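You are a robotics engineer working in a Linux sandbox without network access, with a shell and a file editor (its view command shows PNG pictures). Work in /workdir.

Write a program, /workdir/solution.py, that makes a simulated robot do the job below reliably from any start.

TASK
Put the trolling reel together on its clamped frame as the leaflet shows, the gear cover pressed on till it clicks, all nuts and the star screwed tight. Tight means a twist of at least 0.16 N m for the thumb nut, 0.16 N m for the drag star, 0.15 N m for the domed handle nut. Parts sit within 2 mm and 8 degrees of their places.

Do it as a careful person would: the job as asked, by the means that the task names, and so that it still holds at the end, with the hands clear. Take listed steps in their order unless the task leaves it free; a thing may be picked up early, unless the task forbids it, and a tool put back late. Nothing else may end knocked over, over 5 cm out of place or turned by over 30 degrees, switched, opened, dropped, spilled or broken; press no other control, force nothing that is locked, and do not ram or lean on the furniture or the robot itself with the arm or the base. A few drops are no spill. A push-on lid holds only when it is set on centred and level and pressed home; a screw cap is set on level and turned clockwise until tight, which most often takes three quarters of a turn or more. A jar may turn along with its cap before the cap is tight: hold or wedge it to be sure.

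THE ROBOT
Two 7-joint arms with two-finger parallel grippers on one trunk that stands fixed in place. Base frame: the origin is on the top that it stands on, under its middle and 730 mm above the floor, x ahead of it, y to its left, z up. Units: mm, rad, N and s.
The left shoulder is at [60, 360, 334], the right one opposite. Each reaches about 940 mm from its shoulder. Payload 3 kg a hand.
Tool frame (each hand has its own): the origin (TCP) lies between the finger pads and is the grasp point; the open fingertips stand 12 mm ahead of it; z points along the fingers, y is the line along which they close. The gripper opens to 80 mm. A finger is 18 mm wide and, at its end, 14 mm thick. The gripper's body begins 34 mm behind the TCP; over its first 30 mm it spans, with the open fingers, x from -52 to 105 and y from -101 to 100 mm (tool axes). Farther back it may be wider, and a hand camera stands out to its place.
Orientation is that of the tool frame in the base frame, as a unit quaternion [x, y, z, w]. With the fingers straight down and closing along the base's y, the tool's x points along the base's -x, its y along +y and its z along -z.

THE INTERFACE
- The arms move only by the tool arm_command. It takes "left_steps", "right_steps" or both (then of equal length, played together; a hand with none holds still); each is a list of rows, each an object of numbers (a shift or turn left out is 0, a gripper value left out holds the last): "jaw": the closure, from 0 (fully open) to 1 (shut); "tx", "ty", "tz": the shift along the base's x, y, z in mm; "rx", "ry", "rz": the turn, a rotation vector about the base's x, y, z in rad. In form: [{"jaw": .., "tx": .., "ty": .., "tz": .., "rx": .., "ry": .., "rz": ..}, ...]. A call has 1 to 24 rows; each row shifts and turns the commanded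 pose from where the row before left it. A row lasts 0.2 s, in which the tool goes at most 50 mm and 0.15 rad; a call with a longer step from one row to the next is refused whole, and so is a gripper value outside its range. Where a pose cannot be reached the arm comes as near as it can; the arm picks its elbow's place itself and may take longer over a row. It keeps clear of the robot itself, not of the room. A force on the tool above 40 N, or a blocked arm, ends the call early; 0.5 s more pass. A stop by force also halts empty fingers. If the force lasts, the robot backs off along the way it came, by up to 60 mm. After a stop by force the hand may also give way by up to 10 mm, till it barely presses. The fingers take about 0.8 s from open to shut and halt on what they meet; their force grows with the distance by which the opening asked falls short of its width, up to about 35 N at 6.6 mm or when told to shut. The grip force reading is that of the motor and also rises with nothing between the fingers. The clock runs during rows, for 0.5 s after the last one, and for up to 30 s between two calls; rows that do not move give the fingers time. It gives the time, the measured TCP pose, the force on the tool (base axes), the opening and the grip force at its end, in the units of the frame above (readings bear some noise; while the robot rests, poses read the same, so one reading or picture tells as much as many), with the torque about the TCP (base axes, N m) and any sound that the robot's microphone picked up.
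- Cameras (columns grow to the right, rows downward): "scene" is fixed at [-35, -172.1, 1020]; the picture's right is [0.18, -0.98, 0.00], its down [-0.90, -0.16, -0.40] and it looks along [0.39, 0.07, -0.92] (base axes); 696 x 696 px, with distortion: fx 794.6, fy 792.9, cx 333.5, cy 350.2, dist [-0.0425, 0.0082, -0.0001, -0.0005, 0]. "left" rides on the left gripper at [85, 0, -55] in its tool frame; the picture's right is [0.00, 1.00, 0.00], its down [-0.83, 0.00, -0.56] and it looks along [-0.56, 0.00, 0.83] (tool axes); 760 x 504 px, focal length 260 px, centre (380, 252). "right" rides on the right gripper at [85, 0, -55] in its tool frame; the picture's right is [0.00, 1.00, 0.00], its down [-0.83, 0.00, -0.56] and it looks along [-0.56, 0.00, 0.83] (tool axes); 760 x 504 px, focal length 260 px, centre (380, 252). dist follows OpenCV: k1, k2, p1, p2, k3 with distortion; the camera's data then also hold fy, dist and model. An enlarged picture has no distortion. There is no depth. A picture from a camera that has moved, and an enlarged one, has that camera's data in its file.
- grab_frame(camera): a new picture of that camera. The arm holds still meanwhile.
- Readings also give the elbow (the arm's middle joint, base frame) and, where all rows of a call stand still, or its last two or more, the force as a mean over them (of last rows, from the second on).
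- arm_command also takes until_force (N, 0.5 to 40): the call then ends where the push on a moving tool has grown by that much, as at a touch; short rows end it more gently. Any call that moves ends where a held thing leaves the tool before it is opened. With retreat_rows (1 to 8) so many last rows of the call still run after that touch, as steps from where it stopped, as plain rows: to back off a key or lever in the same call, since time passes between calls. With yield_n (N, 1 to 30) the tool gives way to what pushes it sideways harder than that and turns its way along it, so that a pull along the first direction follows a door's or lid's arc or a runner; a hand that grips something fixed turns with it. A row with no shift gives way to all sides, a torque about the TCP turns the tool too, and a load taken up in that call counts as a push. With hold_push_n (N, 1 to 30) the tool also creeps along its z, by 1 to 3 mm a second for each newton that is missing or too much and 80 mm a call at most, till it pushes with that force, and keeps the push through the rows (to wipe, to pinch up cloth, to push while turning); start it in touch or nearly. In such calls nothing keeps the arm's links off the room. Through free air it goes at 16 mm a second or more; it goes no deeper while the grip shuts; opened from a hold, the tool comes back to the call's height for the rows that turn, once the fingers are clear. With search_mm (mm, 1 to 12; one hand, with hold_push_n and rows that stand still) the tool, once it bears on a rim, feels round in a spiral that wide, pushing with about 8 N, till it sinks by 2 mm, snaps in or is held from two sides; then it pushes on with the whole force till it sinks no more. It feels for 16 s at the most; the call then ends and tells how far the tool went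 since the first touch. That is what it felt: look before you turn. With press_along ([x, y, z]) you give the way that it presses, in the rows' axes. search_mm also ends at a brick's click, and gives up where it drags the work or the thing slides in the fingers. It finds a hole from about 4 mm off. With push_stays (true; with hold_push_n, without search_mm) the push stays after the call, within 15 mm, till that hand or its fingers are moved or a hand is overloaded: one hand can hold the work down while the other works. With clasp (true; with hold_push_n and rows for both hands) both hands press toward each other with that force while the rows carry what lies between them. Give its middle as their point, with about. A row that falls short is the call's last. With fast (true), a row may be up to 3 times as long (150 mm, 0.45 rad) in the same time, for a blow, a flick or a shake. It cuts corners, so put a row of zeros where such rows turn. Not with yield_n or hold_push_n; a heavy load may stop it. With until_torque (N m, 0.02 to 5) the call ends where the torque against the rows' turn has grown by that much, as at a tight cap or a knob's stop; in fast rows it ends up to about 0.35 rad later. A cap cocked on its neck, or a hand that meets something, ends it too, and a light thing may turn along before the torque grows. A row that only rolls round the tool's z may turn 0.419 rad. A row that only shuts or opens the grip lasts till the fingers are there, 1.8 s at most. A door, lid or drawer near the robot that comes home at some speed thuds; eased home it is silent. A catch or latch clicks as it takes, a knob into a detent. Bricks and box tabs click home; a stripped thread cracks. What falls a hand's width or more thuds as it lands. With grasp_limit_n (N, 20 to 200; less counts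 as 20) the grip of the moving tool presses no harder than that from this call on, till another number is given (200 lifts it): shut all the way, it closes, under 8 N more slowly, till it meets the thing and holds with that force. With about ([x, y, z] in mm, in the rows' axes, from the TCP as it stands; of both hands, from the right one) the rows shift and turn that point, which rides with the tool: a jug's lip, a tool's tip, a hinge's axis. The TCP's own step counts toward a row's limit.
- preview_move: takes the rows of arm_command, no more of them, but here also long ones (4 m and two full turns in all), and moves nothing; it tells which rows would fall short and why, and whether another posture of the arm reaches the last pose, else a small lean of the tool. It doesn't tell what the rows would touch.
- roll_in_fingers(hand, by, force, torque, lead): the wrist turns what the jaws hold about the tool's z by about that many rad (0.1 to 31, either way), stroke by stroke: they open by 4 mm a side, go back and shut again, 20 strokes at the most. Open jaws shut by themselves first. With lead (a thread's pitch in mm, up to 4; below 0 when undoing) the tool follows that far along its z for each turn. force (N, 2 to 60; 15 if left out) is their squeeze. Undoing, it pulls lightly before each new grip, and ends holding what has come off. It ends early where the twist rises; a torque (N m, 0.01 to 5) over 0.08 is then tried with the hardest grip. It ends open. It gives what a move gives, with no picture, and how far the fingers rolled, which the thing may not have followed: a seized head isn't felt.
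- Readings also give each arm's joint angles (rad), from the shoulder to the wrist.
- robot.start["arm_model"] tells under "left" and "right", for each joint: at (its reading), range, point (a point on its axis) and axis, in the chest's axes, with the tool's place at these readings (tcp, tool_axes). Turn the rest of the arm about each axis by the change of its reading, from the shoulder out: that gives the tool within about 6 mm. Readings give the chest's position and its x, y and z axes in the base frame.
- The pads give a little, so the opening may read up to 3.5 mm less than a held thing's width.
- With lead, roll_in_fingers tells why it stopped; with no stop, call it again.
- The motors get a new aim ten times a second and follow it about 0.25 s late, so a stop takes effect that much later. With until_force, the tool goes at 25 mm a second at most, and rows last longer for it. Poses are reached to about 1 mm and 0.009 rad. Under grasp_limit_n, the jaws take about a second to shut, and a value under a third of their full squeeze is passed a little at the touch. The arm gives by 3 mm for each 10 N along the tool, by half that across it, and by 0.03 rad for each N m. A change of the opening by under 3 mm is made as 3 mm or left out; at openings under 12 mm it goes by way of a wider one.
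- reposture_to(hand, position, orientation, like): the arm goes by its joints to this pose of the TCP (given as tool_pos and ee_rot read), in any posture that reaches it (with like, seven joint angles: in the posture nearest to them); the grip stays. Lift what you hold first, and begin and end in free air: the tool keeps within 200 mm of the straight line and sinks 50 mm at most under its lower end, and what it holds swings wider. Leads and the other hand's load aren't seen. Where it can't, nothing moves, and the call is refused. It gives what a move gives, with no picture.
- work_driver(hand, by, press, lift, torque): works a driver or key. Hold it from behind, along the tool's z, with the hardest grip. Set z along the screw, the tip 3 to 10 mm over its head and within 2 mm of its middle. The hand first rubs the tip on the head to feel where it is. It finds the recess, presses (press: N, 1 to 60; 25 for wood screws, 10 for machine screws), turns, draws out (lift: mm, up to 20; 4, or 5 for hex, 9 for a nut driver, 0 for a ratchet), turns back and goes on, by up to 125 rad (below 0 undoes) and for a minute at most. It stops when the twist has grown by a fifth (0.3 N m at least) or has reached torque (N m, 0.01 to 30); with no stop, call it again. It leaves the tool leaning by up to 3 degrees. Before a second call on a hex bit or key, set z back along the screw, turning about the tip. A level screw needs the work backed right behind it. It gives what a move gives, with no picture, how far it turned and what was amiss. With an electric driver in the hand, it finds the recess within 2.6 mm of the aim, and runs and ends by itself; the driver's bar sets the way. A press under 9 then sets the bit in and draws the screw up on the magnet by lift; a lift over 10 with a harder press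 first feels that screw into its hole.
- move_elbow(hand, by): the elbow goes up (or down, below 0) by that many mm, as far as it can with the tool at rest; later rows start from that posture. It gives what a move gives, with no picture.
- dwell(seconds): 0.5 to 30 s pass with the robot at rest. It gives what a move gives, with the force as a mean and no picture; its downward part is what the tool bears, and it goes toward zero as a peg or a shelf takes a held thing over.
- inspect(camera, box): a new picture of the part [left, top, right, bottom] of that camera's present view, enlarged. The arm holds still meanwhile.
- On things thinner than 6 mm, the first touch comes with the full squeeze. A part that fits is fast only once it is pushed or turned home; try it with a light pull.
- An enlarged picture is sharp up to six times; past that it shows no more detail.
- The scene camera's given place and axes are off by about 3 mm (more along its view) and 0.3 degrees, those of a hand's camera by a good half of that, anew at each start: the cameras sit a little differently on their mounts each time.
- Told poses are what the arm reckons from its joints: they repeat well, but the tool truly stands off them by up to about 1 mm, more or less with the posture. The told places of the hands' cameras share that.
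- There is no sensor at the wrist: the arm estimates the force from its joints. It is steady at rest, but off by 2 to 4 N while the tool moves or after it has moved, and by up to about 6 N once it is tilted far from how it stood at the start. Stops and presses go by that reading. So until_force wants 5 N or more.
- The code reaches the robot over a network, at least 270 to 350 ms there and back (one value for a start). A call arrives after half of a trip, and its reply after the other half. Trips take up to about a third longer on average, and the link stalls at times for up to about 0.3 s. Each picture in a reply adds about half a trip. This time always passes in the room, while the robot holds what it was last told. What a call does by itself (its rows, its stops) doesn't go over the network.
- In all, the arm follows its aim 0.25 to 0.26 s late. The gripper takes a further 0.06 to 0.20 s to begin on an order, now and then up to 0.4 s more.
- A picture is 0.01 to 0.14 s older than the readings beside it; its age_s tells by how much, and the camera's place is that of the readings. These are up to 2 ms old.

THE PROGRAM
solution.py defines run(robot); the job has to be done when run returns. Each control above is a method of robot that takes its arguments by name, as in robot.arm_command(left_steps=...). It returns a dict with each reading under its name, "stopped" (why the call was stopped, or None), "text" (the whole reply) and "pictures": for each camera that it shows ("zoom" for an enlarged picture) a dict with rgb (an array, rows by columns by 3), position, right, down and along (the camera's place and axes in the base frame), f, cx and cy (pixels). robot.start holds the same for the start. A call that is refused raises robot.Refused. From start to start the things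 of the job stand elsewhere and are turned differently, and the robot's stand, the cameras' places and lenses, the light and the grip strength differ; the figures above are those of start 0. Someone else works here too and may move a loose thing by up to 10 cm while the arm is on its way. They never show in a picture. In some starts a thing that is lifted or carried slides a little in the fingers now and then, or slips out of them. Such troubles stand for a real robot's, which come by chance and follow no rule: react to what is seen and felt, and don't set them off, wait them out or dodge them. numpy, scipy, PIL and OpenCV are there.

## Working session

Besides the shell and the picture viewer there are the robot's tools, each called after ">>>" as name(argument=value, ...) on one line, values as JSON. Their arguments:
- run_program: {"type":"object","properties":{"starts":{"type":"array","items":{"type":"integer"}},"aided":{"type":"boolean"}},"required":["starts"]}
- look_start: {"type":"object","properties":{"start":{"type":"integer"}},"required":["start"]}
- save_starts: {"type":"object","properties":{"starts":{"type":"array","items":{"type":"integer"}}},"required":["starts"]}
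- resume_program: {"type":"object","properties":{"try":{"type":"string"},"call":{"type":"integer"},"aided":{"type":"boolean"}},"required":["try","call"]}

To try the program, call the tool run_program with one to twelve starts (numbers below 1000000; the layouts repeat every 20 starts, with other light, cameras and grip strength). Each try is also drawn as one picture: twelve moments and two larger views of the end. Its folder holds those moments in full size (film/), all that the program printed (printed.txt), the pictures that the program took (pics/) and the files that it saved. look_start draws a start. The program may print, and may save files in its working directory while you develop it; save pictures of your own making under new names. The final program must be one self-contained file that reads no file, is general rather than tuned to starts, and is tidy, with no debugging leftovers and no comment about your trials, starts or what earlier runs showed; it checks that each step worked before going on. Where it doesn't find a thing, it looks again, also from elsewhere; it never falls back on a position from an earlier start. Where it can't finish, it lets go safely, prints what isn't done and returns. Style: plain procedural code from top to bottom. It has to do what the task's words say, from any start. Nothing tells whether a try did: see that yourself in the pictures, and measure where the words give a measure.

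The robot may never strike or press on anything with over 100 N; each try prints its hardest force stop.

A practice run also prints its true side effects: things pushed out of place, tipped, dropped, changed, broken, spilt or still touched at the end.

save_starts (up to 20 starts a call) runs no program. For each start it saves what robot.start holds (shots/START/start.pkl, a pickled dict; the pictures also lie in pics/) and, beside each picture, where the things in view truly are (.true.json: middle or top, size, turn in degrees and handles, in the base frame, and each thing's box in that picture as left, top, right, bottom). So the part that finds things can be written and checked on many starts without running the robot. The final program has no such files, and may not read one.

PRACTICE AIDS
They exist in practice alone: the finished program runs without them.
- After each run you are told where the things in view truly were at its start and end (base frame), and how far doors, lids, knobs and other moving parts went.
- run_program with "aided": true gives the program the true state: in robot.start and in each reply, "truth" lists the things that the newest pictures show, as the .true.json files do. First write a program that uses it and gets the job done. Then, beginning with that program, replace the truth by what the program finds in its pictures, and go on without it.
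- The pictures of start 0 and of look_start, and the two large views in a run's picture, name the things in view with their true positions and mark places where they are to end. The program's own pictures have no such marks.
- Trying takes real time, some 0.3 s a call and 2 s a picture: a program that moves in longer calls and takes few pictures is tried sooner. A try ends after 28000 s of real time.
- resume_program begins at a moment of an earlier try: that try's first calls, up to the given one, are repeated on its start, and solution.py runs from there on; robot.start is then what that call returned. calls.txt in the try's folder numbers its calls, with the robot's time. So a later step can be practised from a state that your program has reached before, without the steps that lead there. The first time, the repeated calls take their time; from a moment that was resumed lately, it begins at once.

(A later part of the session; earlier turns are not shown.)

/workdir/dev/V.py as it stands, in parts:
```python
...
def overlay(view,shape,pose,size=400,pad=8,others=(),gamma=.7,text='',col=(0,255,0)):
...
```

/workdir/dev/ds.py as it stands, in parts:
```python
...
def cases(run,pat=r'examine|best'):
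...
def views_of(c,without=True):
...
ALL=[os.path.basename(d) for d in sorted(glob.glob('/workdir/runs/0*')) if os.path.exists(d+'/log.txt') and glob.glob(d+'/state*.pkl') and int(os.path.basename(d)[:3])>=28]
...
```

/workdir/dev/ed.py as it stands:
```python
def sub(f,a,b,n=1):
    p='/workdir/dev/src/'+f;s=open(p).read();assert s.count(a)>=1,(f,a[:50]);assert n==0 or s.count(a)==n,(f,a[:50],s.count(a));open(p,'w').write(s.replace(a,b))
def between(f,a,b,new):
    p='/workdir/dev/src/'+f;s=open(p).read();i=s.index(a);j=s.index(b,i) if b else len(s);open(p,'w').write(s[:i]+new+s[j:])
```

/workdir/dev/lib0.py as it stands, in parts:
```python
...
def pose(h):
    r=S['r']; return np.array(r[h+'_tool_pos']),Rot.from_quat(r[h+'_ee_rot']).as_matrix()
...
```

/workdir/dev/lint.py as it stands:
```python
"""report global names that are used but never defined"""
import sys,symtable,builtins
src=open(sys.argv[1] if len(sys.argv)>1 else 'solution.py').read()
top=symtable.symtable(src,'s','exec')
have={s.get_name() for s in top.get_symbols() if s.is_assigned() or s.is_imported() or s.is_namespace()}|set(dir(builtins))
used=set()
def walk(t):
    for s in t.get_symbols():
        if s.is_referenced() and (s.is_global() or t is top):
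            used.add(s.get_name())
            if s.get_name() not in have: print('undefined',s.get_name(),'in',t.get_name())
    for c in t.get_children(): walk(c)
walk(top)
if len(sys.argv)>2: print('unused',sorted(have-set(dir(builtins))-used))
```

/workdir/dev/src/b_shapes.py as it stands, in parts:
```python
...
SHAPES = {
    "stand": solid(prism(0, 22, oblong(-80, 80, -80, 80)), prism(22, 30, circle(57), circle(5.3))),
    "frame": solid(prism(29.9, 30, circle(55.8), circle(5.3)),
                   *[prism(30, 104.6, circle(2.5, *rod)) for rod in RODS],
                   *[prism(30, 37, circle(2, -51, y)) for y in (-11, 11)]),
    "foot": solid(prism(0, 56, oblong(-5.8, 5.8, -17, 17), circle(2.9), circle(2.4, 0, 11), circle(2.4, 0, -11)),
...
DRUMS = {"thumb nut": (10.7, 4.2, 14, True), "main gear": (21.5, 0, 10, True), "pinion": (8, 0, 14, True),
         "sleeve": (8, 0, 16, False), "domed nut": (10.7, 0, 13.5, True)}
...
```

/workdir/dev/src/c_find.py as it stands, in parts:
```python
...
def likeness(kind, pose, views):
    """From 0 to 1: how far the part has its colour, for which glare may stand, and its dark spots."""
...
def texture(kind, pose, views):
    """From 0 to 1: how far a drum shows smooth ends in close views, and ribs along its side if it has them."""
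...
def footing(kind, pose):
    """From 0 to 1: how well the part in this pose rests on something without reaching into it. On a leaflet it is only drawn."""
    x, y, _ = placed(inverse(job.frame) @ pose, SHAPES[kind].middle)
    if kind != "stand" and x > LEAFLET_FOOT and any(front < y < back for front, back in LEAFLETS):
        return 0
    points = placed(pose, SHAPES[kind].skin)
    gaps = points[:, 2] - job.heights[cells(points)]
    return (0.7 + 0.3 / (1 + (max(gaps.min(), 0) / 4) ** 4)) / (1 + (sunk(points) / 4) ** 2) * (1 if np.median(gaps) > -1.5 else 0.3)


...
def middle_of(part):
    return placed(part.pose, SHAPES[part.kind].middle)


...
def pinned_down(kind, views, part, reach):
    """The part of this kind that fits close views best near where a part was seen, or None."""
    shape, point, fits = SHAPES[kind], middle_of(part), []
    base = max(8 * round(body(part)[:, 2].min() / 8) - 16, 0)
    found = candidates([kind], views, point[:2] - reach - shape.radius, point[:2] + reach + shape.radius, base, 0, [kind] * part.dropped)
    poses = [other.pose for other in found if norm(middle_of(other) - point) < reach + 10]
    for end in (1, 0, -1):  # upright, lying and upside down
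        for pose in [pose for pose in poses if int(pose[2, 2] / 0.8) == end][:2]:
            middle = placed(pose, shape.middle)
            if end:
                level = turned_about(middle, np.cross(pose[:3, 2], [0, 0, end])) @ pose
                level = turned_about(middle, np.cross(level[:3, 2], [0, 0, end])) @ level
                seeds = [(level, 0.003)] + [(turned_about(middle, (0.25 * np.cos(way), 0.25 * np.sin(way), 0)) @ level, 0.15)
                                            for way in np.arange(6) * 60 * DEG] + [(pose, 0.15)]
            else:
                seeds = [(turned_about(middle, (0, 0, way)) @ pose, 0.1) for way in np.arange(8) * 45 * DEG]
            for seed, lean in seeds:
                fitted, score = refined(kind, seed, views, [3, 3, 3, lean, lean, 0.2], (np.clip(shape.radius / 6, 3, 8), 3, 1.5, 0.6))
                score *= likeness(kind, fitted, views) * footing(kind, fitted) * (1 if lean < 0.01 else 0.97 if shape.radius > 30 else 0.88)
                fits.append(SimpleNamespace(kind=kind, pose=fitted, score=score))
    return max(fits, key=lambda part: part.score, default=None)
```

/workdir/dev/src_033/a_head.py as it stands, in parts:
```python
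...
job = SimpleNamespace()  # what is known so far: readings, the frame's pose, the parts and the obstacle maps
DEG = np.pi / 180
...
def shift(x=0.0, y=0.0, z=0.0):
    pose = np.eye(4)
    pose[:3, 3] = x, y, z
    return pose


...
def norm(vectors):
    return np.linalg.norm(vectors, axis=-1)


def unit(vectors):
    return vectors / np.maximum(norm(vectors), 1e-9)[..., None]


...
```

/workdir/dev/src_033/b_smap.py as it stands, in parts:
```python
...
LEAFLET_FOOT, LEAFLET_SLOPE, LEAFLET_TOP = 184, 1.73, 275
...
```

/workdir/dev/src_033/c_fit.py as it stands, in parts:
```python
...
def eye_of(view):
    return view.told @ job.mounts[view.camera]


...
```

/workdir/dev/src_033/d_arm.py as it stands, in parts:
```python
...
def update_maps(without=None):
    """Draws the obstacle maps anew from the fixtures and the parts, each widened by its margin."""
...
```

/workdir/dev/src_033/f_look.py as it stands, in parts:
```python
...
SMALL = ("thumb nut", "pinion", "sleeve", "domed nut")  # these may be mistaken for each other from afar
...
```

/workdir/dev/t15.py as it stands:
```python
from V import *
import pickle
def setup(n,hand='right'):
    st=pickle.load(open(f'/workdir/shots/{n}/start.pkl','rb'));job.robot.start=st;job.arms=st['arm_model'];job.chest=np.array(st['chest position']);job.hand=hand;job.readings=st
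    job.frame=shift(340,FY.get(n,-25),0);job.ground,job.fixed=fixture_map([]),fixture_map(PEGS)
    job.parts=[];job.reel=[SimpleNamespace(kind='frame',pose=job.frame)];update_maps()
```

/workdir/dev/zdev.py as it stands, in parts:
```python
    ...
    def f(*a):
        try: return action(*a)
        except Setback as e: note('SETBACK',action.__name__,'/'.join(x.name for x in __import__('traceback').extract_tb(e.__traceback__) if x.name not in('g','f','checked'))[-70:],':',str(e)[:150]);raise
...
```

```bash
cd /workdir/dev; export OMP_NUM_THREADS=1; python3 - <<'E'
from ed import *
sub('c_find.py','''                score *= likeness(kind, fitted, views) * footing(kind, fitted) * (1 if lean < 0.01 else 0.97 if shape.radius > 30 else 0.88)
''','''                score *= likeness(kind, fitted, views) * footing(kind, fitted) * texture(kind, fitted, views)
                score *= 1 if lean < 0.01 else 0.97 if shape.radius > 30 else 0.88
''')
sub('c_find.py','x > LEAFLET_FOOT and any','x > LEAFLET_FOOT + 8 and any')
E
cat > t50.py <<'E'
from ds import *
ims=[]
for run in ALL:
    for c in cases(run):
        if c.kind not in DRUMS or (c.tilt<3 and c.ok and c.up>0 and (run,c.o)!=('033_start116','71')): continue
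        if len(sys.argv)>1 and run.split('start')[1]+'o'+c.o not in sys.argv: continue
        V=views_of(c);eye=[eye_of(v) for v in V]
        # aim point: where the two central rays meet
        A=0;b=0
        for v,e in zip(V,eye):
            d=e[:3,:3]@unit(np.r_[(v.size/2-v.centre)/v.f,1]);P=np.eye(3)-np.outer(d,d);A=A+P;b=b+P@e[:3,3]
        p=np.linalg.solve(A,b);job.parts=[q for q in job.parts if norm(middle_of(q)-p)>30];update_maps()
        part=SimpleNamespace(kind=c.kind,pose=shift(*(p-SHAPES[c.kind].middle)),dropped=c.dropped or not c.ok)
        t=time.time();f=pinned_down(c.kind,V,part,20);t=time.time()-t
        riv=[pinned_down(k,V,part,8) for k in SMALL if c.kind in SMALL and k!=c.kind and f and f.score>.4]
        txt=f"{run[-3:]}o{c.o} {c.kind} "+(f"{f.score:.2f} tx{texture(c.kind,f.pose,V):.2f} ft{footing(c.kind,f.pose):.2f} t{np.arccos(f.pose[2,2].clip(-1,1))/DEG:.0f} {middle_of(f).round()} riv{max([r.score for r in riv if r]+[0]):.2f}" if f else 'none')
        print(txt,'| was',c.ok,c.tilt,[(x[1],x[3]) for x in c.truth],'%.0fs'%t,flush=True)
        if f and f.score>.42: ims.append(np.hstack([overlay(v,SHAPES[c.kind],f.pose,200,text=txt[:22] if v is V[0] else '') for v in V]))
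ims+=[0*ims[0]]*(-len(ims)%4)
cv2.imwrite('/workdir/v/a.png',np.vstack([np.hstack(ims[i:i+4]) for i in range(0,len(ims),4)]))
E
timeout 570 python3 t50.py
```

```text
t60o23 thumb nut 0.48 tx1.00 ft0.73 t5 [85. 40.  4.] riv0.20 | was True 5.2 [] 1s
t60o29 thumb nut 0.49 tx1.00 ft0.74 t4 [85. 40.  4.] riv0.23 | was True 4.5 [] 1s
t60o33 thumb nut 0.49 tx1.00 ft0.74 t5 [85. 39.  4.] riv0.23 | was True 4.7 [] 1s
t60o37 thumb nut 0.57 tx1.00 ft0.86 t6 [85. 40.  5.] riv0.25 | was True 5.7 [] 1s
t60o42 main gear 0.60 tx0.99 ft1.00 t5 [ 328. -348.   19.] riv0.00 | was True 5.1 [] 1s
t65o37 thumb nut 0.20 tx0.94 ft0.92 t4 [261. 134.  14.] riv0.00 | was False 4.0 [] 1s
t66o40 domed nut 0.54 tx1.00 ft0.82 t0 [ 207. -442.    7.] riv0.41 | was True 5.5 [] 1s
t66o43 domed nut 0.60 tx1.00 ft0.93 t4 [ 207. -444.    8.] riv0.39 | was True 3.3 [] 1s
t66o46 domed nut 0.61 tx1.00 ft0.94 t4 [ 206. -444.    8.] riv0.40 | was True 4.3 [] 1s
t68o25 thumb nut 0.02 tx0.93 ft1.00 t124 [  90. -189.   13.] riv0.00 | was False 0.1 [] 1s
t69o24 thumb nut 0.21 tx0.49 ft1.00 t92 [380. 257.  11.] riv0.00 | was True 89.4 [('379.0, 251.0, 11.0', '90')] 1s
t76o32 main gear 0.57 tx0.99 ft1.00 t5 [ 330. -347.   19.] riv0.00 | was True 5.2 [] 1s
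t76o44 sleeve 0.79 tx1.00 ft1.00 t15 [ 348. -115.   15.] riv0.36 | was True 14.8 [('348.0, -115.0, 15.0', '15')] 1s
t84o71 domed nut 0.09 tx0.90 ft1.00 t0 [ 150. -212.    9.] riv0.00 | was False 89.9 [] 1s
t87o29 main gear 0.59 tx0.99 ft1.00 t5 [ 329. -346.   19.] riv0.00 | was True 4.2 [] 2s
t92o27 thumb nut 0.24 tx0.95 ft0.98 t5 [370. 230.   6.] riv0.00 | was False 5.1 [] 2s
t93o31 main gear 0.62 tx1.00 ft1.00 t4 [ 330. -548.   19.] riv0.00 | was True 4.0 [] 1s
t94o56 domed nut 0.09 tx0.63 ft1.00 t58 [ 195. -279.   13.] riv0.00 | was False 87.4 [] 2s
t97o16 thumb nut 0.12 tx0.94 ft0.62 t5 [515. 236.   4.] riv0.00 | was False 5.1 [] 2s
t97o29 main gear 0.63 tx0.99 ft1.00 t5 [ 331. -347.   19.] riv0.00 | was True 4.9 [] 2s
t97o34 main gear 0.31 tx0.91 ft1.00 t0 [ 332. -260.   19.] riv0.00 | was False 0.0 [] 3s
t97o38 main gear 0.04 tx0.95 ft1.00 t0 [ 392. -212.   14.] riv0.00 | was False 58.0 [] 2s
t98o31 main gear 0.19 tx0.45 ft0.95 t94 [ 530. -235.   45.] riv0.00 | was True 89.1 [] 2s
t98o32 main gear 0.15 tx0.49 ft0.71 t88 [ 525. -220.   47.] riv0.00 | was False 54.9 [] 3s
t98o33 main gear 0.33 tx0.98 ft1.00 t0 [ 449. -331.   14.] riv0.00 | was False 21.9 [] 2s
t98o34 main gear 0.16 tx0.46 ft0.87 t90 [ 530. -234.   48.] riv0.00 | was True 52.1 [] 2s
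t98o36 main gear 0.13 tx0.64 ft1.00 t93 [ 531. -221.   59.] riv0.00 | was True 58.3 [] 2s
t98o38 main gear 0.15 tx0.51 ft0.72 t88 [ 529. -227.   48.] riv0.00 | was False 89.6 [] 2s
t98o39 main gear 0.29 tx0.85 ft1.00 t51 [323. -97.  77.] riv0.00 | was True 51.0 [] 3s
t98o43 main gear 0.28 tx0.88 ft1.00 t0 [316. -99.  73.] riv0.00 | was False 89.8 [] 3s
t98o44 main gear 0.29 tx0.72 ft1.00 t21 [329. -72.  94.] riv0.00 | was False 85.6 [] 3s
t98o49 main gear 0.28 tx0.87 ft1.00 t25 [307.  42.  86.] riv0.00 | was True 33.8 [] 3s
t99o28 main gear 0.57 tx0.99 ft1.00 t5 [ 330. -347.   18.] riv0.00 | was True 5.6 [] 1s
t99o40 sleeve 0.61 tx1.00 ft0.92 t90 [ 175. -288.    7.] riv0.42 | was True 89.2 [('176.0, -288.0, 7.0', '90')] 1s
100o21 thumb nut 0.01 tx0.75 ft1.00 t91 [64. 37. 13.] riv0.00 | was False 89.9 [] 1s
100o34 main gear 0.60 tx0.99 ft1.00 t4 [ 330. -347.   19.] riv0.00 | was True 4.0 [] 1s
100o37 pinion 0.50 tx1.00 ft1.00 t0 [249. 118.  15.] riv0.32 | was False 0.3 [] 1s
100o38 pinion 0.49 tx1.00 ft1.00 t0 [249. 118.  15.] riv0.31 | was False 0.8 [] 1s
109o27 thumb nut 0.66 tx1.00 ft1.00 t91 [378. 252.  11.] riv0.29 | was True 21.0 [('379.0, 251.0, 11.0', '90')] 1s
109o29 thumb nut 0.30 tx0.97 ft1.00 t86 [379. 253.  12.] riv0.00 | was True 88.9 [('379.0, 251.0, 11.0', '90')] 1s
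109o33 main gear 0.62 tx0.99 ft1.00 t5 [ 329. -346.   19.] riv0.00 | was True 4.9 [] 1s
113o3 pinion 0.12 tx0.41 ft1.00 t35 [ 176. -284.   10.] riv0.00 | was False 30.9 [] 2s
113o41 main gear 0.59 tx0.99 ft1.00 t2 [ 332. -546.   21.] riv0.00 | was True 3.8 [] 1s
116o3 sleeve 0.85 tx1.00 ft1.00 t14 [ 349. -116.   14.] riv0.41 | was True 13.7 [('348.0, -115.0, 15.0', '15')] 1s
116o4 sleeve 0.82 tx1.00 ft1.00 t14 [ 349. -116.   14.] riv0.44 | was True 13.9 [('348.0, -115.0, 15.0', '15')] 1s
116o42 pinion 0.15 tx0.41 ft0.99 t74 [330. 202.  17.] riv0.00 | was False 79.8 [] 1s
116o69 domed nut 0.59 tx1.00 ft0.88 t0 [220. -97.  12.] riv0.30 | was True 0.0 [('219.0, -96.0, 9.0', '180')] 2s
116o71 domed nut 0.40 tx1.00 ft1.00 t105 [ 150. -135.   10.] riv0.41 | was True 0.0 [('146.0, -135.0, 11.0', '90')] 1s
116o77 domed nut 0.29 tx0.83 ft1.00 t86 [400. -70.  44.] riv0.00 | was False 88.8 [] 2s
116o78 domed nut 0.36 tx0.79 ft1.00 t75 [ 522. -247.   19.] riv0.00 | was False 58.2 [] 2s
116o79 domed nut 0.36 tx0.84 ft1.00 t17 [368.  24. 163.] riv0.00 | was False 48.2 [] 2s
116o80 domed nut 0.26 tx0.79 ft1.00 t35 [367. -17. 154.] riv0.00 | was False 58.3 [] 2s
116o81 domed nut 0.38 tx0.81 ft1.00 t0 [369.  22. 163.] riv0.00 | was False 89.2 [] 2s
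116o82 domed nut 0.24 tx0.76 ft1.00 t12 [369. -72. 169.] riv0.00 | was False 83.5 [] 2s
116o83 domed nut 0.20 tx0.83 ft1.00 t33 [ 441. -414.   12.] riv0.00 | was False 44.3 [] 2s
116o84 domed nut 0.22 tx0.99 ft1.00 t157 [286. -28. 102.] riv0.00 | was False 2.8 [] 2s
116o85 domed nut 0.23 tx0.96 ft1.00 t19 [350. -78. 106.] riv0.00 | was False 9.3 [] 2s
116o86 domed nut 0.26 tx0.86 ft1.00 t12 [ 484. -413.   10.] riv0.00 | was False 64.6 [] 2s
116o87 domed nut 0.38 tx0.93 ft1.00 t0 [372.  17. 171.] riv0.00 | was False 89.3 [] 2s
116o88 domed nut 0.22 tx0.67 ft1.00 t0 [394. -33. 124.] riv0.00 | was False 54.4 [] 2s
116o89 domed nut 0.48 tx0.99 ft0.83 t59 [ 524. -246.   16.] riv0.30 | was False 59.1 [] 2s
118o58 domed nut 0.23 tx0.87 ft1.00 t93 [399. -70.  40.] riv0.00 | was False 89.9 [] 2s
118o59 domed nut 0.39 tx0.85 ft1.00 t11 [370.  25. 165.] riv0.00 | was False 55.9 [] 2s
118o60 domed nut 0.32 tx0.82 ft1.00 t30 [ 381. -393.   11.] riv0.00 | was False 16.0 [] 2s
118o61 domed nut 0.37 tx0.79 ft1.00 t5 [381. -55. 137.] riv0.00 | was False 6.3 [] 2s
118o62 domed nut 0.24 tx0.91 ft1.00 t91 [375. -58. 169.] riv0.00 | was False 88.4 [] 2s
118o63 domed nut 0.20 tx0.70 ft1.00 t180 [370. -26. 146.] riv0.00 | was False 6.0 [] 2s
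118o64 domed nut 0.18 tx0.60 ft1.00 t125 [ 528. -207.   22.] riv0.00 | was False 86.8 [] 2s
118o65 domed nut 0.20 tx0.53 ft0.99 t26 [ 526. -210.   25.] riv0.00 | was False 89.1 [] 2s
118o66 domed nut 0.25 tx0.75 ft1.00 t160 [351. -78. 104.] riv0.00 | was False 2.7 [] 2s
118o67 domed nut 0.24 tx0.77 ft1.00 t20 [399. -63.  35.] riv0.00 | was False 83.3 [] 3s
118o68 domed nut 0.27 tx0.78 ft1.00 t20 [390.   9. 133.] riv0.00 | was False 4.2 [] 2s
118o69 domed nut 0.17 tx0.78 ft0.98 t17 [ 512. -124.   16.] riv0.00 | was False 84.2 [] 2s
118o70 domed nut 0.32 tx1.00 ft1.00 t31 [ 381. -394.   13.] riv0.00 | was False 30.7 [] 2s
118o71 domed nut 0.19 tx0.59 ft1.00 t53 [ 525. -240.   29.] riv0.00 | was False 88.8 [] 3s
118o72 domed nut 0.12 tx0.92 ft1.00 t0 [350. 160.  26.] riv0.00 | was False 55.3 [] 2s
119o45 sleeve 0.66 tx1.00 ft1.00 t89 [ 177. -289.    8.] riv0.51 | was True 89.0 [('176.0, -288.0, 7.0', '90')] 1s
```

```bash
cd /workdir/dev; ls; wc -l src/*; cat build.sh; cat t50.py
```

```text
L.sh
M.sh
O.py
V.py
build.sh
ds.py
e1.py
e10.py
e2.py
e3.py
e4.py
e5.py
e6.py
e7.py
e8.py
e9.py
ed.py
lib0.py
lib1.py
lint.py
mock.py
mont.py
probe_show.py
resume
src
src_033
src_ctx3
stats.py
survey1.py
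survey2.py
t1.py
t10.py
t11.py
t12.py
t13.py
t14.py
t15.py
t16.py
t17.py
t18.py
t19.py
t2.py
t20.py
t21.py
t22.py
t23.py
t24.py
t25.py
t26.py
t27.py
t28.py
t29.py
t3.py
t30.py
t31.py
t32.py
t33.py
t34.py
t35.py
t36.py
t37.py
t38.py
t39.py
t4.py
t40.py
t41.py
t42.py
t43.py
t44.py
t45.py
t46.py
t47.py
t48.py
t48b.py
t49.py
t5.py
t50.py
t6.py
t7.py
t8.py
t9.py
vt.py
x_probe.py
x_probe2.py
zdev.py
   77 src/a_head.py
  132 src/b_shapes.py
   49 src/b_smap.py
  258 src/c_find.py
  103 src/c_fit.py
  338 src/d_arm.py
  251 src/e_plan.py
  168 src/f_look.py
  378 src/g_job.py
 1754 total
#!/bin/bash
# build.sh [extra files]: dev build;  build.sh final
cd /workdir
if [ "$1" = final ]; then cat dev/src/*.py > solution.py; else cat dev/src/*.py dev/zdev.py "$@" > solution.py; fi
python3 dev/lint.py
from ds import *
ims=[]
for run in ALL:
    for c in cases(run):
        if c.kind not in DRUMS or (c.tilt<3 and c.ok and c.up>0 and (run,c.o)!=('033_start116','71')): continue
        if len(sys.argv)>1 and run.split('start')[1]+'o'+c.o not in sys.argv: continue
        V=views_of(c);eye=[eye_of(v) for v in V]
        # aim point: where the two central rays meet
        A=0;b=0
        for v,e in zip(V,eye):
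            d=e[:3,:3]@unit(np.r_[(v.size/2-v.centre)/v.f,1]);P=np.eye(3)-np.outer(d,d);A=A+P;b=b+P@e[:3,3]
        p=np.linalg.solve(A,b);job.parts=[q for q in job.parts if norm(middle_of(q)-p)>30];update_maps()
        part=SimpleNamespace(kind=c.kind,pose=shift(*(p-SHAPES[c.kind].middle)),dropped=c.dropped or not c.ok)
        t=time.time();f=pinned_down(c.kind,V,part,20);t=time.time()-t
        riv=[pinned_down(k,V,part,8) for k in SMALL if c.kind in SMALL and k!=c.kind and f and f.score>.4]
        txt=f"{run[-3:]}o{c.o} {c.kind} "+(f"{f.score:.2f} tx{texture(c.kind,f.pose,V):.2f} ft{footing(c.kind,f.pose):.2f} t{np.arccos(f.pose[2,2].clip(-1,1))/DEG:.0f} {middle_of(f).round()} riv{max([r.score for r in riv if r]+[0]):.2f}" if f else 'none')
        print(txt,'| was',c.ok,c.tilt,[(x[1],x[3]) for x in c.truth],'%.0fs'%t,flush=True)
        if f and f.score>.42: ims.append(np.hstack([overlay(v,SHAPES[c.kind],f.pose,200,text=txt[:22] if v is V[0] else '') for v in V]))
ims+=[0*ims[0]]*(-len(ims)%4)
cv2.imwrite('/workdir/v/a.png',np.vstack([np.hstack(ims[i:i+4]) for i in range(0,len(ims),4)]))
```

```bash
cd /workdir/dev; cat src/c_fit.py src/c_find.py
```

```text
# ---------------------------------------------------------------------------------------------------- pictures

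BRIGHTNESS = np.log(np.arange(256, dtype=np.float32) + 16)


def view_of(picture, camera):
    """A picture with its camera's told pose. The camera's name picks the correction of that pose."""
    pose = shift(*(picture["position"] + job.biases[camera]))
    pose[:3, :3] = Rotation.from_matrix(np.transpose([picture[axis] for axis in ("right", "down", "along")])).as_matrix()
    levels = [np.ascontiguousarray(picture["rgb"], np.uint8)]
    for _ in range(3):
        levels.append(cv2.pyrDown(levels[-1]))
    return SimpleNamespace(told=pose, camera=camera, f=picture["f"], centre=np.array([picture["cx"], picture["cy"]]) - 0.5,
                           levels=levels, size=np.array(levels[0].shape[1::-1]), blockers=[])


def eye_of(view):
    return view.told @ job.mounts[view.camera]


def pixels(view, local):
    """Where points in the camera's frame lie in the picture."""
    return view.centre + view.f * local[..., :2] / np.maximum(local[..., 2:], 1)


def in_picture(view, spots, border=3):
    return ((spots > border) & (spots < view.size - border)).all(-1)


def colours(view, spots, level=0):
    return cv2.remap(view.levels[level], (spots / 2 ** level).astype(np.float32), None, cv2.INTER_LINEAR,
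                     borderMode=cv2.BORDER_REPLICATE)


def edges_in(view, shape, pose, others=()):
    """The shape's edges that a view shows. Others are pairs of a shape and its pose that may be in the way."""
    eye = eye_of(view)
    edges = seen_edges(shape, placed(inverse(pose), eye[:3, 3]))
    edges = edges[in_picture(view, pixels(view, placed(inverse(eye) @ pose, edges[:, 0])))]
    for other, place in [*others, *view.blockers]:
        edges = edges[~hidden(other, placed(inverse(place) @ pose, edges[:, 0]), placed(inverse(place), eye[:3, 3]))]
    return edges


def probe(view, pose, edges, reach):
    """Looks for the picture's edges across those of the model, up to the reach.

    Gives for each piece of edge its place and the way across it in the camera's frame, its length in the picture,
    and how far off in mm the picture's edges lie, with their worth from 0 to 1.
    """
    into = inverse(eye_of(view)) @ pose
    local = placed(into, edges[:, 0])
    spots = pixels(view, local)
    runs = pixels(view, local + edges[:, 1] @ into[:3, :3].T) - spots
    along = unit(runs)
    across = along[:, ::-1] * [1, -1]
    grain = np.median(local[:, 2]) / view.f
    step = max(reach / grain / 6, 0.7)
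    level = int(np.clip(np.log2(step) + 0.3, 0, 3))
    count = int(np.ceil(reach / grain / step)) + 2
    offsets = step * np.arange(-count, count + 1)
    lines = spots[:, None] + offsets[:, None] * across[:, None]
    sides = [BRIGHTNESS[colours(view, lines + side * max(step, 1.2) * along[:, None], level)] for side in (-1, 0, 1)]
    profile = sum(sides) / 3
    strength = norm(profile[:, 2:] - profile[:, :-2]) - 0.7 * norm(sides[2] - sides[0])[:, 1:-1]
    before, middle, after = strength[:, :-2], strength[:, 1:-1], strength[:, 2:]
    between = (0.5 * (after - before) / np.maximum(2 * middle - before - after, 1e-6)).clip(-1, 1)
    peak = (middle >= before) & (middle > after) & (middle > 0)
    return SimpleNamespace(local=local, ways=np.c_[across, -(across * local[:, :2]).sum(1) / local[:, 2]], lengths=norm(runs),
                           misses=(offsets[2:-2] + step * between) * local[:, 2:] / view.f,
                           worth=peak * middle ** 2 / (middle ** 2 + 0.12 ** 2))


def fit(shape, pose, views, spread, reaches, others=(), axes=np.eye(3), mount=False):
    """Moves the shape till its edges lie on those of the views, and gives that pose.

    The spread tells how far the pose may be off along and about the axes. With mount, the camera's own place on
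    the hand is corrected too.
    """
    firmness = 1 / np.r_[spread, np.array([2, 2, 2, 0.005, 0.005, 0.005]) if mount else np.full(6, 1e-6)] ** 2
    total = np.zeros(12)
    for reach in reaches:
        shown = [(view, edges_in(view, shape, pose, others)) for view in views]
        for _ in range(3):
            normal, pull, middle = np.diag(firmness), -firmness * total, placed(pose, shape.middle)
            for view, edges in [pair for pair in shown if len(pair[1]) > 5]:
                found, eye = probe(view, pose, edges, reach), eye_of(view)
                worth = found.worth ** 2 * np.exp(-(found.misses / reach) ** 2)
                misses = found.misses[np.arange(len(edges)), worth.argmax(1)]
                weights = worth.max(1) / (1 + (3 * misses / reach) ** 2) * found.lengths / found.lengths.sum() * 600 / reach ** 2
                turned = found.ways @ eye[:3, :3].T
                slopes = np.c_[turned @ axes, np.cross(placed(eye, found.local) - middle, turned) @ axes,
                               -found.ways, -np.cross(found.local, found.ways)]
                normal += slopes.T @ (slopes * weights[:, None])
                pull += slopes.T @ (weights * misses)
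            step = np.linalg.solve(normal, pull)
            total += step
            pose = shift(*(middle + axes @ step[:3])) @ turn(*(axes @ step[3:6])) @ shift(*-middle) @ pose
            if mount:
                job.mounts[views[0].camera] = job.mounts[views[0].camera] @ shift(*step[6:9]) @ turn(*step[9:])
    return pose


# ---------------------------------------------------------------------------------------------------- finding parts

CELL, LEVEL, WAYS = 2.0, 4.0, 6  # the edge volume's cell, the step between its levels and its number of directions
FLOORS = np.array([0, 8, 16, 24])  # heights over the base of a search that a part may rest at


def flattened(view, corner, size, cell, height):
    """The view as it would lie on a level plane, with x down the rows, and where it covers that plane."""
    into = inverse(eye_of(view)) @ shift(*corner, height)
    lens = np.array([[view.f, 0, view.centre[0]], [0, view.f, view.centre[1]], [0, 0, 1]])
    warp = lens @ np.c_[cell * into[:3, 1], cell * into[:3, 0], into[:3, 3]]
    level = int(np.clip(np.log2(cell * view.f / (eye_of(view)[2, 3] - height)), 0, 3))
    warp[:2] /= 2 ** level
    source, how = view.levels[level], cv2.INTER_LINEAR | cv2.WARP_INVERSE_MAP
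    covered = cv2.warpPerspective(np.ones(source.shape[:2], np.uint8), warp, tuple(size[::-1]), flags=how)
    return cv2.warpPerspective(source, warp, tuple(size[::-1]), flags=how, borderMode=cv2.BORDER_REPLICATE), covered


def edge_volume(views, corner, size, base, levels):
    """For each level from the base up, direction and cell: how well the views agree that an edge runs there."""
    layers, border = [], 90
    for view in [view for view in views if eye_of(view)[2, 3] > base + 20]:
        eye, start = eye_of(view)[:3, 3] - [0, 0, base], corner - border
        flat, covered = flattened(view, start, 2 * size + 2 * border, CELL / 2, base)
        flat = cv2.GaussianBlur(BRIGHTNESS[flat], (0, 0), 0.6)
        slopes = [cv2.Sobel(flat, -1, *order) / 4 for order in ((0, 1), (1, 0))]
        xx, xy, yy = [np.einsum("ijk,ijk->ij", slopes[a], slopes[b]) for a, b in ((0, 0), (0, 1), (1, 1))]
        strengths = [np.sqrt(np.abs(xx * np.sin(way) ** 2 - xy * np.sin(2 * way) + yy * np.cos(way) ** 2))
                     for way in np.linspace(0, np.pi, WAYS, endpoint=False, dtype=np.float32)]
        away = norm(start + CELL * grid(*map(np.arange, size + border)) - eye[:2]).reshape(size + border) / eye[2]
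        weight = 255 * cv2.erode(covered, np.ones((5, 5)))[::2, ::2] / (1 + away ** 2) ** 3
        maps = [(strength - strengths[way - WAYS // 2] - cv2.GaussianBlur(strength, (0, 0), 2.5) / 2).clip(0) ** 2
                for way, strength in enumerate(strengths)]
        maps = [cv2.dilate(square / (square + 0.12 ** 2), np.ones((3, 3)))[::2, ::2] * weight for square in maps]
        layers.append((eye, np.array([*maps, weight]).astype(np.uint8)))
    volume = np.zeros((levels, WAYS, *size), np.uint8)
    for level in range(levels):
        total = np.zeros((WAYS + 1, *size), np.float32)
        for eye, maps in layers:
            scale = eye[2] / max(eye[2] - level * LEVEL, 1)
            offset = ((scale - 1) * (corner - eye[:2]) + border) / CELL
            warp = np.array([[scale, 0, offset[1]], [0, scale, offset[0]]])
            for summed, source in zip(total, maps):
                summed += cv2.warpAffine(source, warp, tuple(size[::-1]), flags=cv2.INTER_LINEAR | cv2.WARP_INVERSE_MAP)
        volume[level] = 255 * total[:-1] / (total[-1] + 5)
    return volume


def rests(kind, dropped):
    """The ways a part may rest on the plane z = 0 with its middle over the origin, in groups of all its turns."""
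    shape, leans = SHAPES[kind], [(lean, 0) for lean in LYING.get(kind, ())]
    step = min(20 * DEG, 4 / shape.radius)
    if dropped:
        leans = list(product((25, 55, 90), range(0, PERIODS.get(kind, 1), 90)))
        leans += [] if kind in REVERSIBLE else [(180 - lean, side) for lean, side in [(0, 0), *leans] if lean < 90]
    for lean, side in [(0, 0), *leans]:
        period = (360 if lean % 180 else PERIODS.get(kind, 1)) * DEG
        pose = turn(y=lean * DEG) @ turn(z=side * DEG) @ shift(*-shape.middle)
        pose[2, 3] -= placed(pose, shape.skin)[:, 2].min()
        yield [turn(z=yaw) @ pose for yaw in np.linspace(0, period, int(np.ceil(period / step)), endpoint=False)]


def hunches(kind, dropped, volume, corner, base, floors, count):
    """The poses in which the part's edges, as seen from above, find most support in the volume."""
    shape, size = SHAPES[kind], np.array(volume.shape[2:])
    pad = int(shape.radius / CELL) + 2
    under = cells(corner + CELL * grid(*map(np.arange, size)).reshape(*size, 2))
    supports = np.where(job.ground > 45, 0, job.heights if dropped else job.fixed.clip(0, 19))
    lowest, highest = -widened(-job.ground, 4)[under] - base, widened(supports, 0.7 * shape.radius)[under] - base
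    floors = {floor: fits for floor in floors if (fits := (lowest < floor + 4) & (highest > floor - 4)).any()}
    for poses in rests(kind, dropped):
        edges = seen_edges(shape, placed(inverse(poses[0]), [1, 1, 300]))
        edges = edges[np.abs(unit(edges[:, 1]) @ poses[0][2, :3]) < 0.5]
        edges = edges[np.linspace(0, len(edges) - 1, min(len(edges), 64)).astype(int)]
        poses = [(shift(z=floor) @ pose, fits) for pose in poses for floor, fits in floors.items()]
        best, which = np.zeros(size, np.uint16), np.zeros(size, np.uint16)
        for number, (pose, fits) in enumerate(poses):
            along = edges[:, 1] @ pose[:3, :3].T
            ways = np.rint(np.arctan2(along[:, 1], along[:, 0]) / np.pi * WAYS).astype(int) % WAYS
            total = np.zeros(size + 2 * pad, np.uint16)
            for (x, y, level), way in zip(np.rint(placed(pose, edges[:, 0]) / [CELL, CELL, LEVEL]).astype(int), ways):
                total[pad - x:pad - x + size[0], pad - y:pad - y + size[1]] += volume[min(level, len(volume) - 1), way]
            total = total[pad:-pad, pad:-pad] * fits
            which[total > best] = number
            best = np.maximum(best, total)
        for _ in range(count):
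            spot = np.unravel_index(best.argmax(), best.shape)
            if best[spot]:
                yield shift(*(corner + CELL * np.array(spot)), base) @ poses[which[spot]][0]
            cv2.circle(best, (int(spot[1]), int(spot[0])), 5, 0, -1)


def in_sight(point, eyes, heights):
    """From which of the eyes nothing on the height map hides the point."""
    rays = point + np.linspace(0.2, 1, 40)[:, None, None] * (eyes - point)
    return (rays[..., 2] > heights[cells(rays)] - 6).all(0)


def best_views(views, point, count):
    """The views that show the point largest and most nearly from above."""
    def merit(view):
        local = placed(inverse(eye_of(view)), point)
        upward = unit(eye_of(view)[:3, 3] - point)[2]
        shown = local[2] > 0 and in_picture(view, pixels(view, local), 8) and in_sight(point, eye_of(view)[None, :3, 3], job.heights)[0]
        return shown * upward * view.f / norm(local)

    return [view for view in sorted(views, key=merit)[:-count - 1:-1] if merit(view) > 0]


def agreement(shape, pose, views, slack, others=()):
    """From 0 to 1: how well the shape's edges lie on those of the views, in every direction alike."""
    matched, total = np.zeros(4), np.full(4, 1e-6)
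    for view in views:
        edges = edges_in(view, shape, pose, others)
        if len(edges) > 5:
            found = probe(view, pose, edges, 2 * slack)
            worth = (found.worth * np.exp(-0.5 * (found.misses / slack) ** 2)).max(1)
            runs = edges[:, 1] @ pose[:3, :3].T @ eye_of(view)[:3, :3]
            lengthwise = (pose[:3, 1] @ eye_of(view)[:3, :3])[:2] @ [1, 1j]
            ways = np.rint(np.angle(runs[:, :2] @ [1, 1j] * np.conj(lengthwise)) * 4 / np.pi).astype(int) % 4
            matched += np.bincount(ways, found.lengths * worth, 4)
            total += np.bincount(ways, found.lengths, 4)
    return np.exp(np.average(np.log(matched / total + 0.02), weights=np.sqrt(total)))


def refined(kind, pose, views, spread, reaches, others=(), axes=np.eye(3)):
    """Fits a part, first coarsely and then with its teeth. Gives its pose and how well that matches."""
    shape = SHAPES[kind]
    if kind in TEETH and pose[2, 2] > 0.8:
        count, shape = TEETH[kind]
        pose, reaches = fit(shape, pose, views, spread, reaches[:-1], others, axes), (1.0, 0.7)
        pose = max((pose @ turn(z=step * np.pi / 2 / count) for step in range(4)),
                   key=lambda tried: agreement(shape, tried, views, 0.4, others))
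    pose = fit(shape, pose, views, spread, reaches, others, axes)
    return pose, agreement(shape, pose, views, 0.5, others)


def likeness(kind, pose, views):
    """From 0 to 1: how far the part has its colour, for which glare may stand, and its dark spots."""
    upright, spots, alike = pose[2, 2] > 0.8, DARK_SPOTS.get(kind, []), []
    for view in views:
        points = placed(inverse(eye_of(view)) @ pose, [*spots, *SHAPES[kind].skin[::3]])
        seen = colours(view, pixels(view, points)[None])[0].astype(float)
        red, green, blue = np.median(seen, axis=0)
        coldest, warmest, darkest, brightest = TINTS[kind]
        warmth, brightness = (red - blue) / (red + blue + 10), max(red, green, blue)
        tinted = (coldest < warmth < warmest or brightness > 235) and darkest <= brightness < brightest
        spotted = not spots or seen[:len(spots)].max() < 90
        alike.append((0.5 + 0.5 * tinted) * (0.6 + 0.4 * spotted if upright or kind == "handle" else 0.85))
    return np.mean(alike)


def texture(kind, pose, views):
    """From 0 to 1: how far a drum shows smooth ends in close views, and ribs along its side if it has them."""
    if kind not in DRUMS:
        return 1
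    radius, low, high, ribbed = DRUMS[kind]
    angles, rows, up = np.arange(0, 2 * np.pi, 0.35 / radius), np.linspace(0, 1, 5)[:, None, None], np.array([0, 0, 1])
    ring = np.c_[np.cos(angles), np.sin(angles), 0 * angles]
    bands = [(radius * ring + (low + 2 + (high - low - 4) * rows) * up, ring, high - low, ribbed)]
    bands += [((0.74 + 0.1 * rows) * radius * ring + z * up, way * up, radius / 2, False) for z, way in ((low, -1), (high, 1))]
    matched = total = 1e-6
    for view, (points, normals, width, ribs) in product(views, bands):
        into = inverse(eye_of(view)) @ pose
        spots, facing = pixels(view, placed(into, points)), (unit(inverse(into)[:3, 3] - points[2]) * normals).sum(1)
        weights = width * facing * (facing > 0.3) * in_picture(view, spots[2])
        for other, place in view.blockers:
            weights *= ~hidden(other, placed(inverse(place) @ pose, points[2]), placed(inverse(place), eye_of(view)[:3, 3]))
        seen = BRIGHTNESS[colours(view, spots)].mean(2)
        fine = seen - sum(np.roll(seen, step, 1) for step in range(-3, 4)) / 7
        rough, alike = [(pairs.mean(0) * weights).sum() / (weights.sum() + 1e-6) for pairs in (fine * fine, fine[1:] * fine[:-1])]
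        matched += weights.sum() * (np.clip(alike / (rough + 1e-4) / 0.8, 0, 1) if ribs else 1 / (1 + (rough / 0.13 ** 2) ** 2))
        total += weights.sum()
    return 0.4 + 0.6 * matched / total


def sunk(points):
    """How deep the lowest of the points lie in the table or the furniture."""
    return np.percentile((job.ground[cells(points)] - points[:, 2]).clip(0), 95)


def footing(kind, pose):
    """From 0 to 1: how well the part in this pose rests on something without reaching into it. On a leaflet it is only drawn."""
    x, y, _ = placed(inverse(job.frame) @ pose, SHAPES[kind].middle)
    if kind != "stand" and x > LEAFLET_FOOT + 8 and any(front < y < back for front, back in LEAFLETS):
        return 0
    points = placed(pose, SHAPES[kind].skin)
    gaps = points[:, 2] - job.heights[cells(points)]
    return (0.7 + 0.3 / (1 + (max(gaps.min(), 0) / 4) ** 4)) / (1 + (sunk(points) / 4) ** 2) * (1 if np.median(gaps) > -1.5 else 0.3)


def candidates(kinds, views, low, high, base=0, count=0, dropped=()):
    """Poses that parts of these kinds may have between two corners of the table, each with its score, the best first.

    With a count, that many are tried for each rest; without, two for each rest and floor. Dropped kinds may lie any way.
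    """
    size, found = np.ceil((high - low) / CELL).astype(int), []
    tallest = max(2 * SHAPES[kind].radius for kind in kinds)
    volume = edge_volume(views, low, size, base, int(min(tallest + max(FLOORS), 104) / LEVEL) + 1)
    for kind in kinds:
        searches = [(FLOORS, COUNTS.get(kind, 1) - 1 + count)] if count else [([floor], 2) for floor in FLOORS]
        lean = 0.15 if kind in dropped else 0.07
        for pose in [pose for search in searches for pose in hunches(kind, kind in dropped, volume, low, base, *search)]:
            near = best_views(views, placed(pose, SHAPES[kind].middle), 4)
            if near:
                pose, score = refined(kind, pose, near, [3, 3, 1.5, lean, lean, 0.1], (4, 2, 1.2))
                score *= likeness(kind, pose, near) * footing(kind, pose)
                found.append(SimpleNamespace(kind=kind, pose=pose, score=score, dropped=kind in dropped))
    return sorted(found, key=lambda part: -part.score)


def body(part):
    return placed(part.pose, SHAPES[part.kind].skin)


def middle_of(part):
    return placed(part.pose, SHAPES[part.kind].middle)


def overlap(first, second):
    """Whether two parts would take up the same room."""
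    ground = [{tuple(cell) for cell in np.rint(body(part)[:, :2] / 3)} for part in (first, second)]
    return len(ground[0] & ground[1]) > 0.25 * min(map(len, ground))


def chosen(found, known=()):
    """The best candidates that fit together with the known parts, no more of a kind than there are."""
    parts = list(known)
    for part in sorted(found, key=lambda part: -part.score * SHAPES[part.kind].radius ** 0.2):
        if sum(other.kind == part.kind for other in parts) < COUNTS.get(part.kind, 1) and not any(overlap(part, other) for other in parts):
            parts.append(part)
    return parts


def pinned_down(kind, views, part, reach):
    """The part of this kind that fits close views best near where a part was seen, or None."""
    shape, point, fits = SHAPES[kind], middle_of(part), []
    base = max(8 * round(body(part)[:, 2].min() / 8) - 16, 0)
    found = candidates([kind], views, point[:2] - reach - shape.radius, point[:2] + reach + shape.radius, base, 0, [kind] * part.dropped)
    poses = [other.pose for other in found if norm(middle_of(other) - point) < reach + 10]
    for end in (1, 0, -1):  # upright, lying and upside down
        for pose in [pose for pose in poses if int(pose[2, 2] / 0.8) == end][:2]:
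            middle = placed(pose, shape.middle)
            if end:
                level = turned_about(middle, np.cross(pose[:3, 2], [0, 0, end])) @ pose
                level = turned_about(middle, np.cross(level[:3, 2], [0, 0, end])) @ level
                seeds = [(level, 0.003)] + [(turned_about(middle, (0.25 * np.cos(way), 0.25 * np.sin(way), 0)) @ level, 0.15)
                                            for way in np.arange(6) * 60 * DEG] + [(pose, 0.15)]
            else:
                seeds = [(turned_about(middle, (0, 0, way)) @ pose, 0.1) for way in np.arange(8) * 45 * DEG]
            for seed, lean in seeds:
                fitted, score = refined(kind, seed, views, [3, 3, 3, lean, lean, 0.2], (np.clip(shape.radius / 6, 3, 8), 3, 1.5, 0.6))
                score *= likeness(kind, fitted, views) * footing(kind, fitted) * texture(kind, fitted, views)
                score *= 1 if lean < 0.01 else 0.97 if shape.radius > 30 else 0.88
                fits.append(SimpleNamespace(kind=kind, pose=fitted, score=score))
    return max(fits, key=lambda part: part.score, default=None)
```

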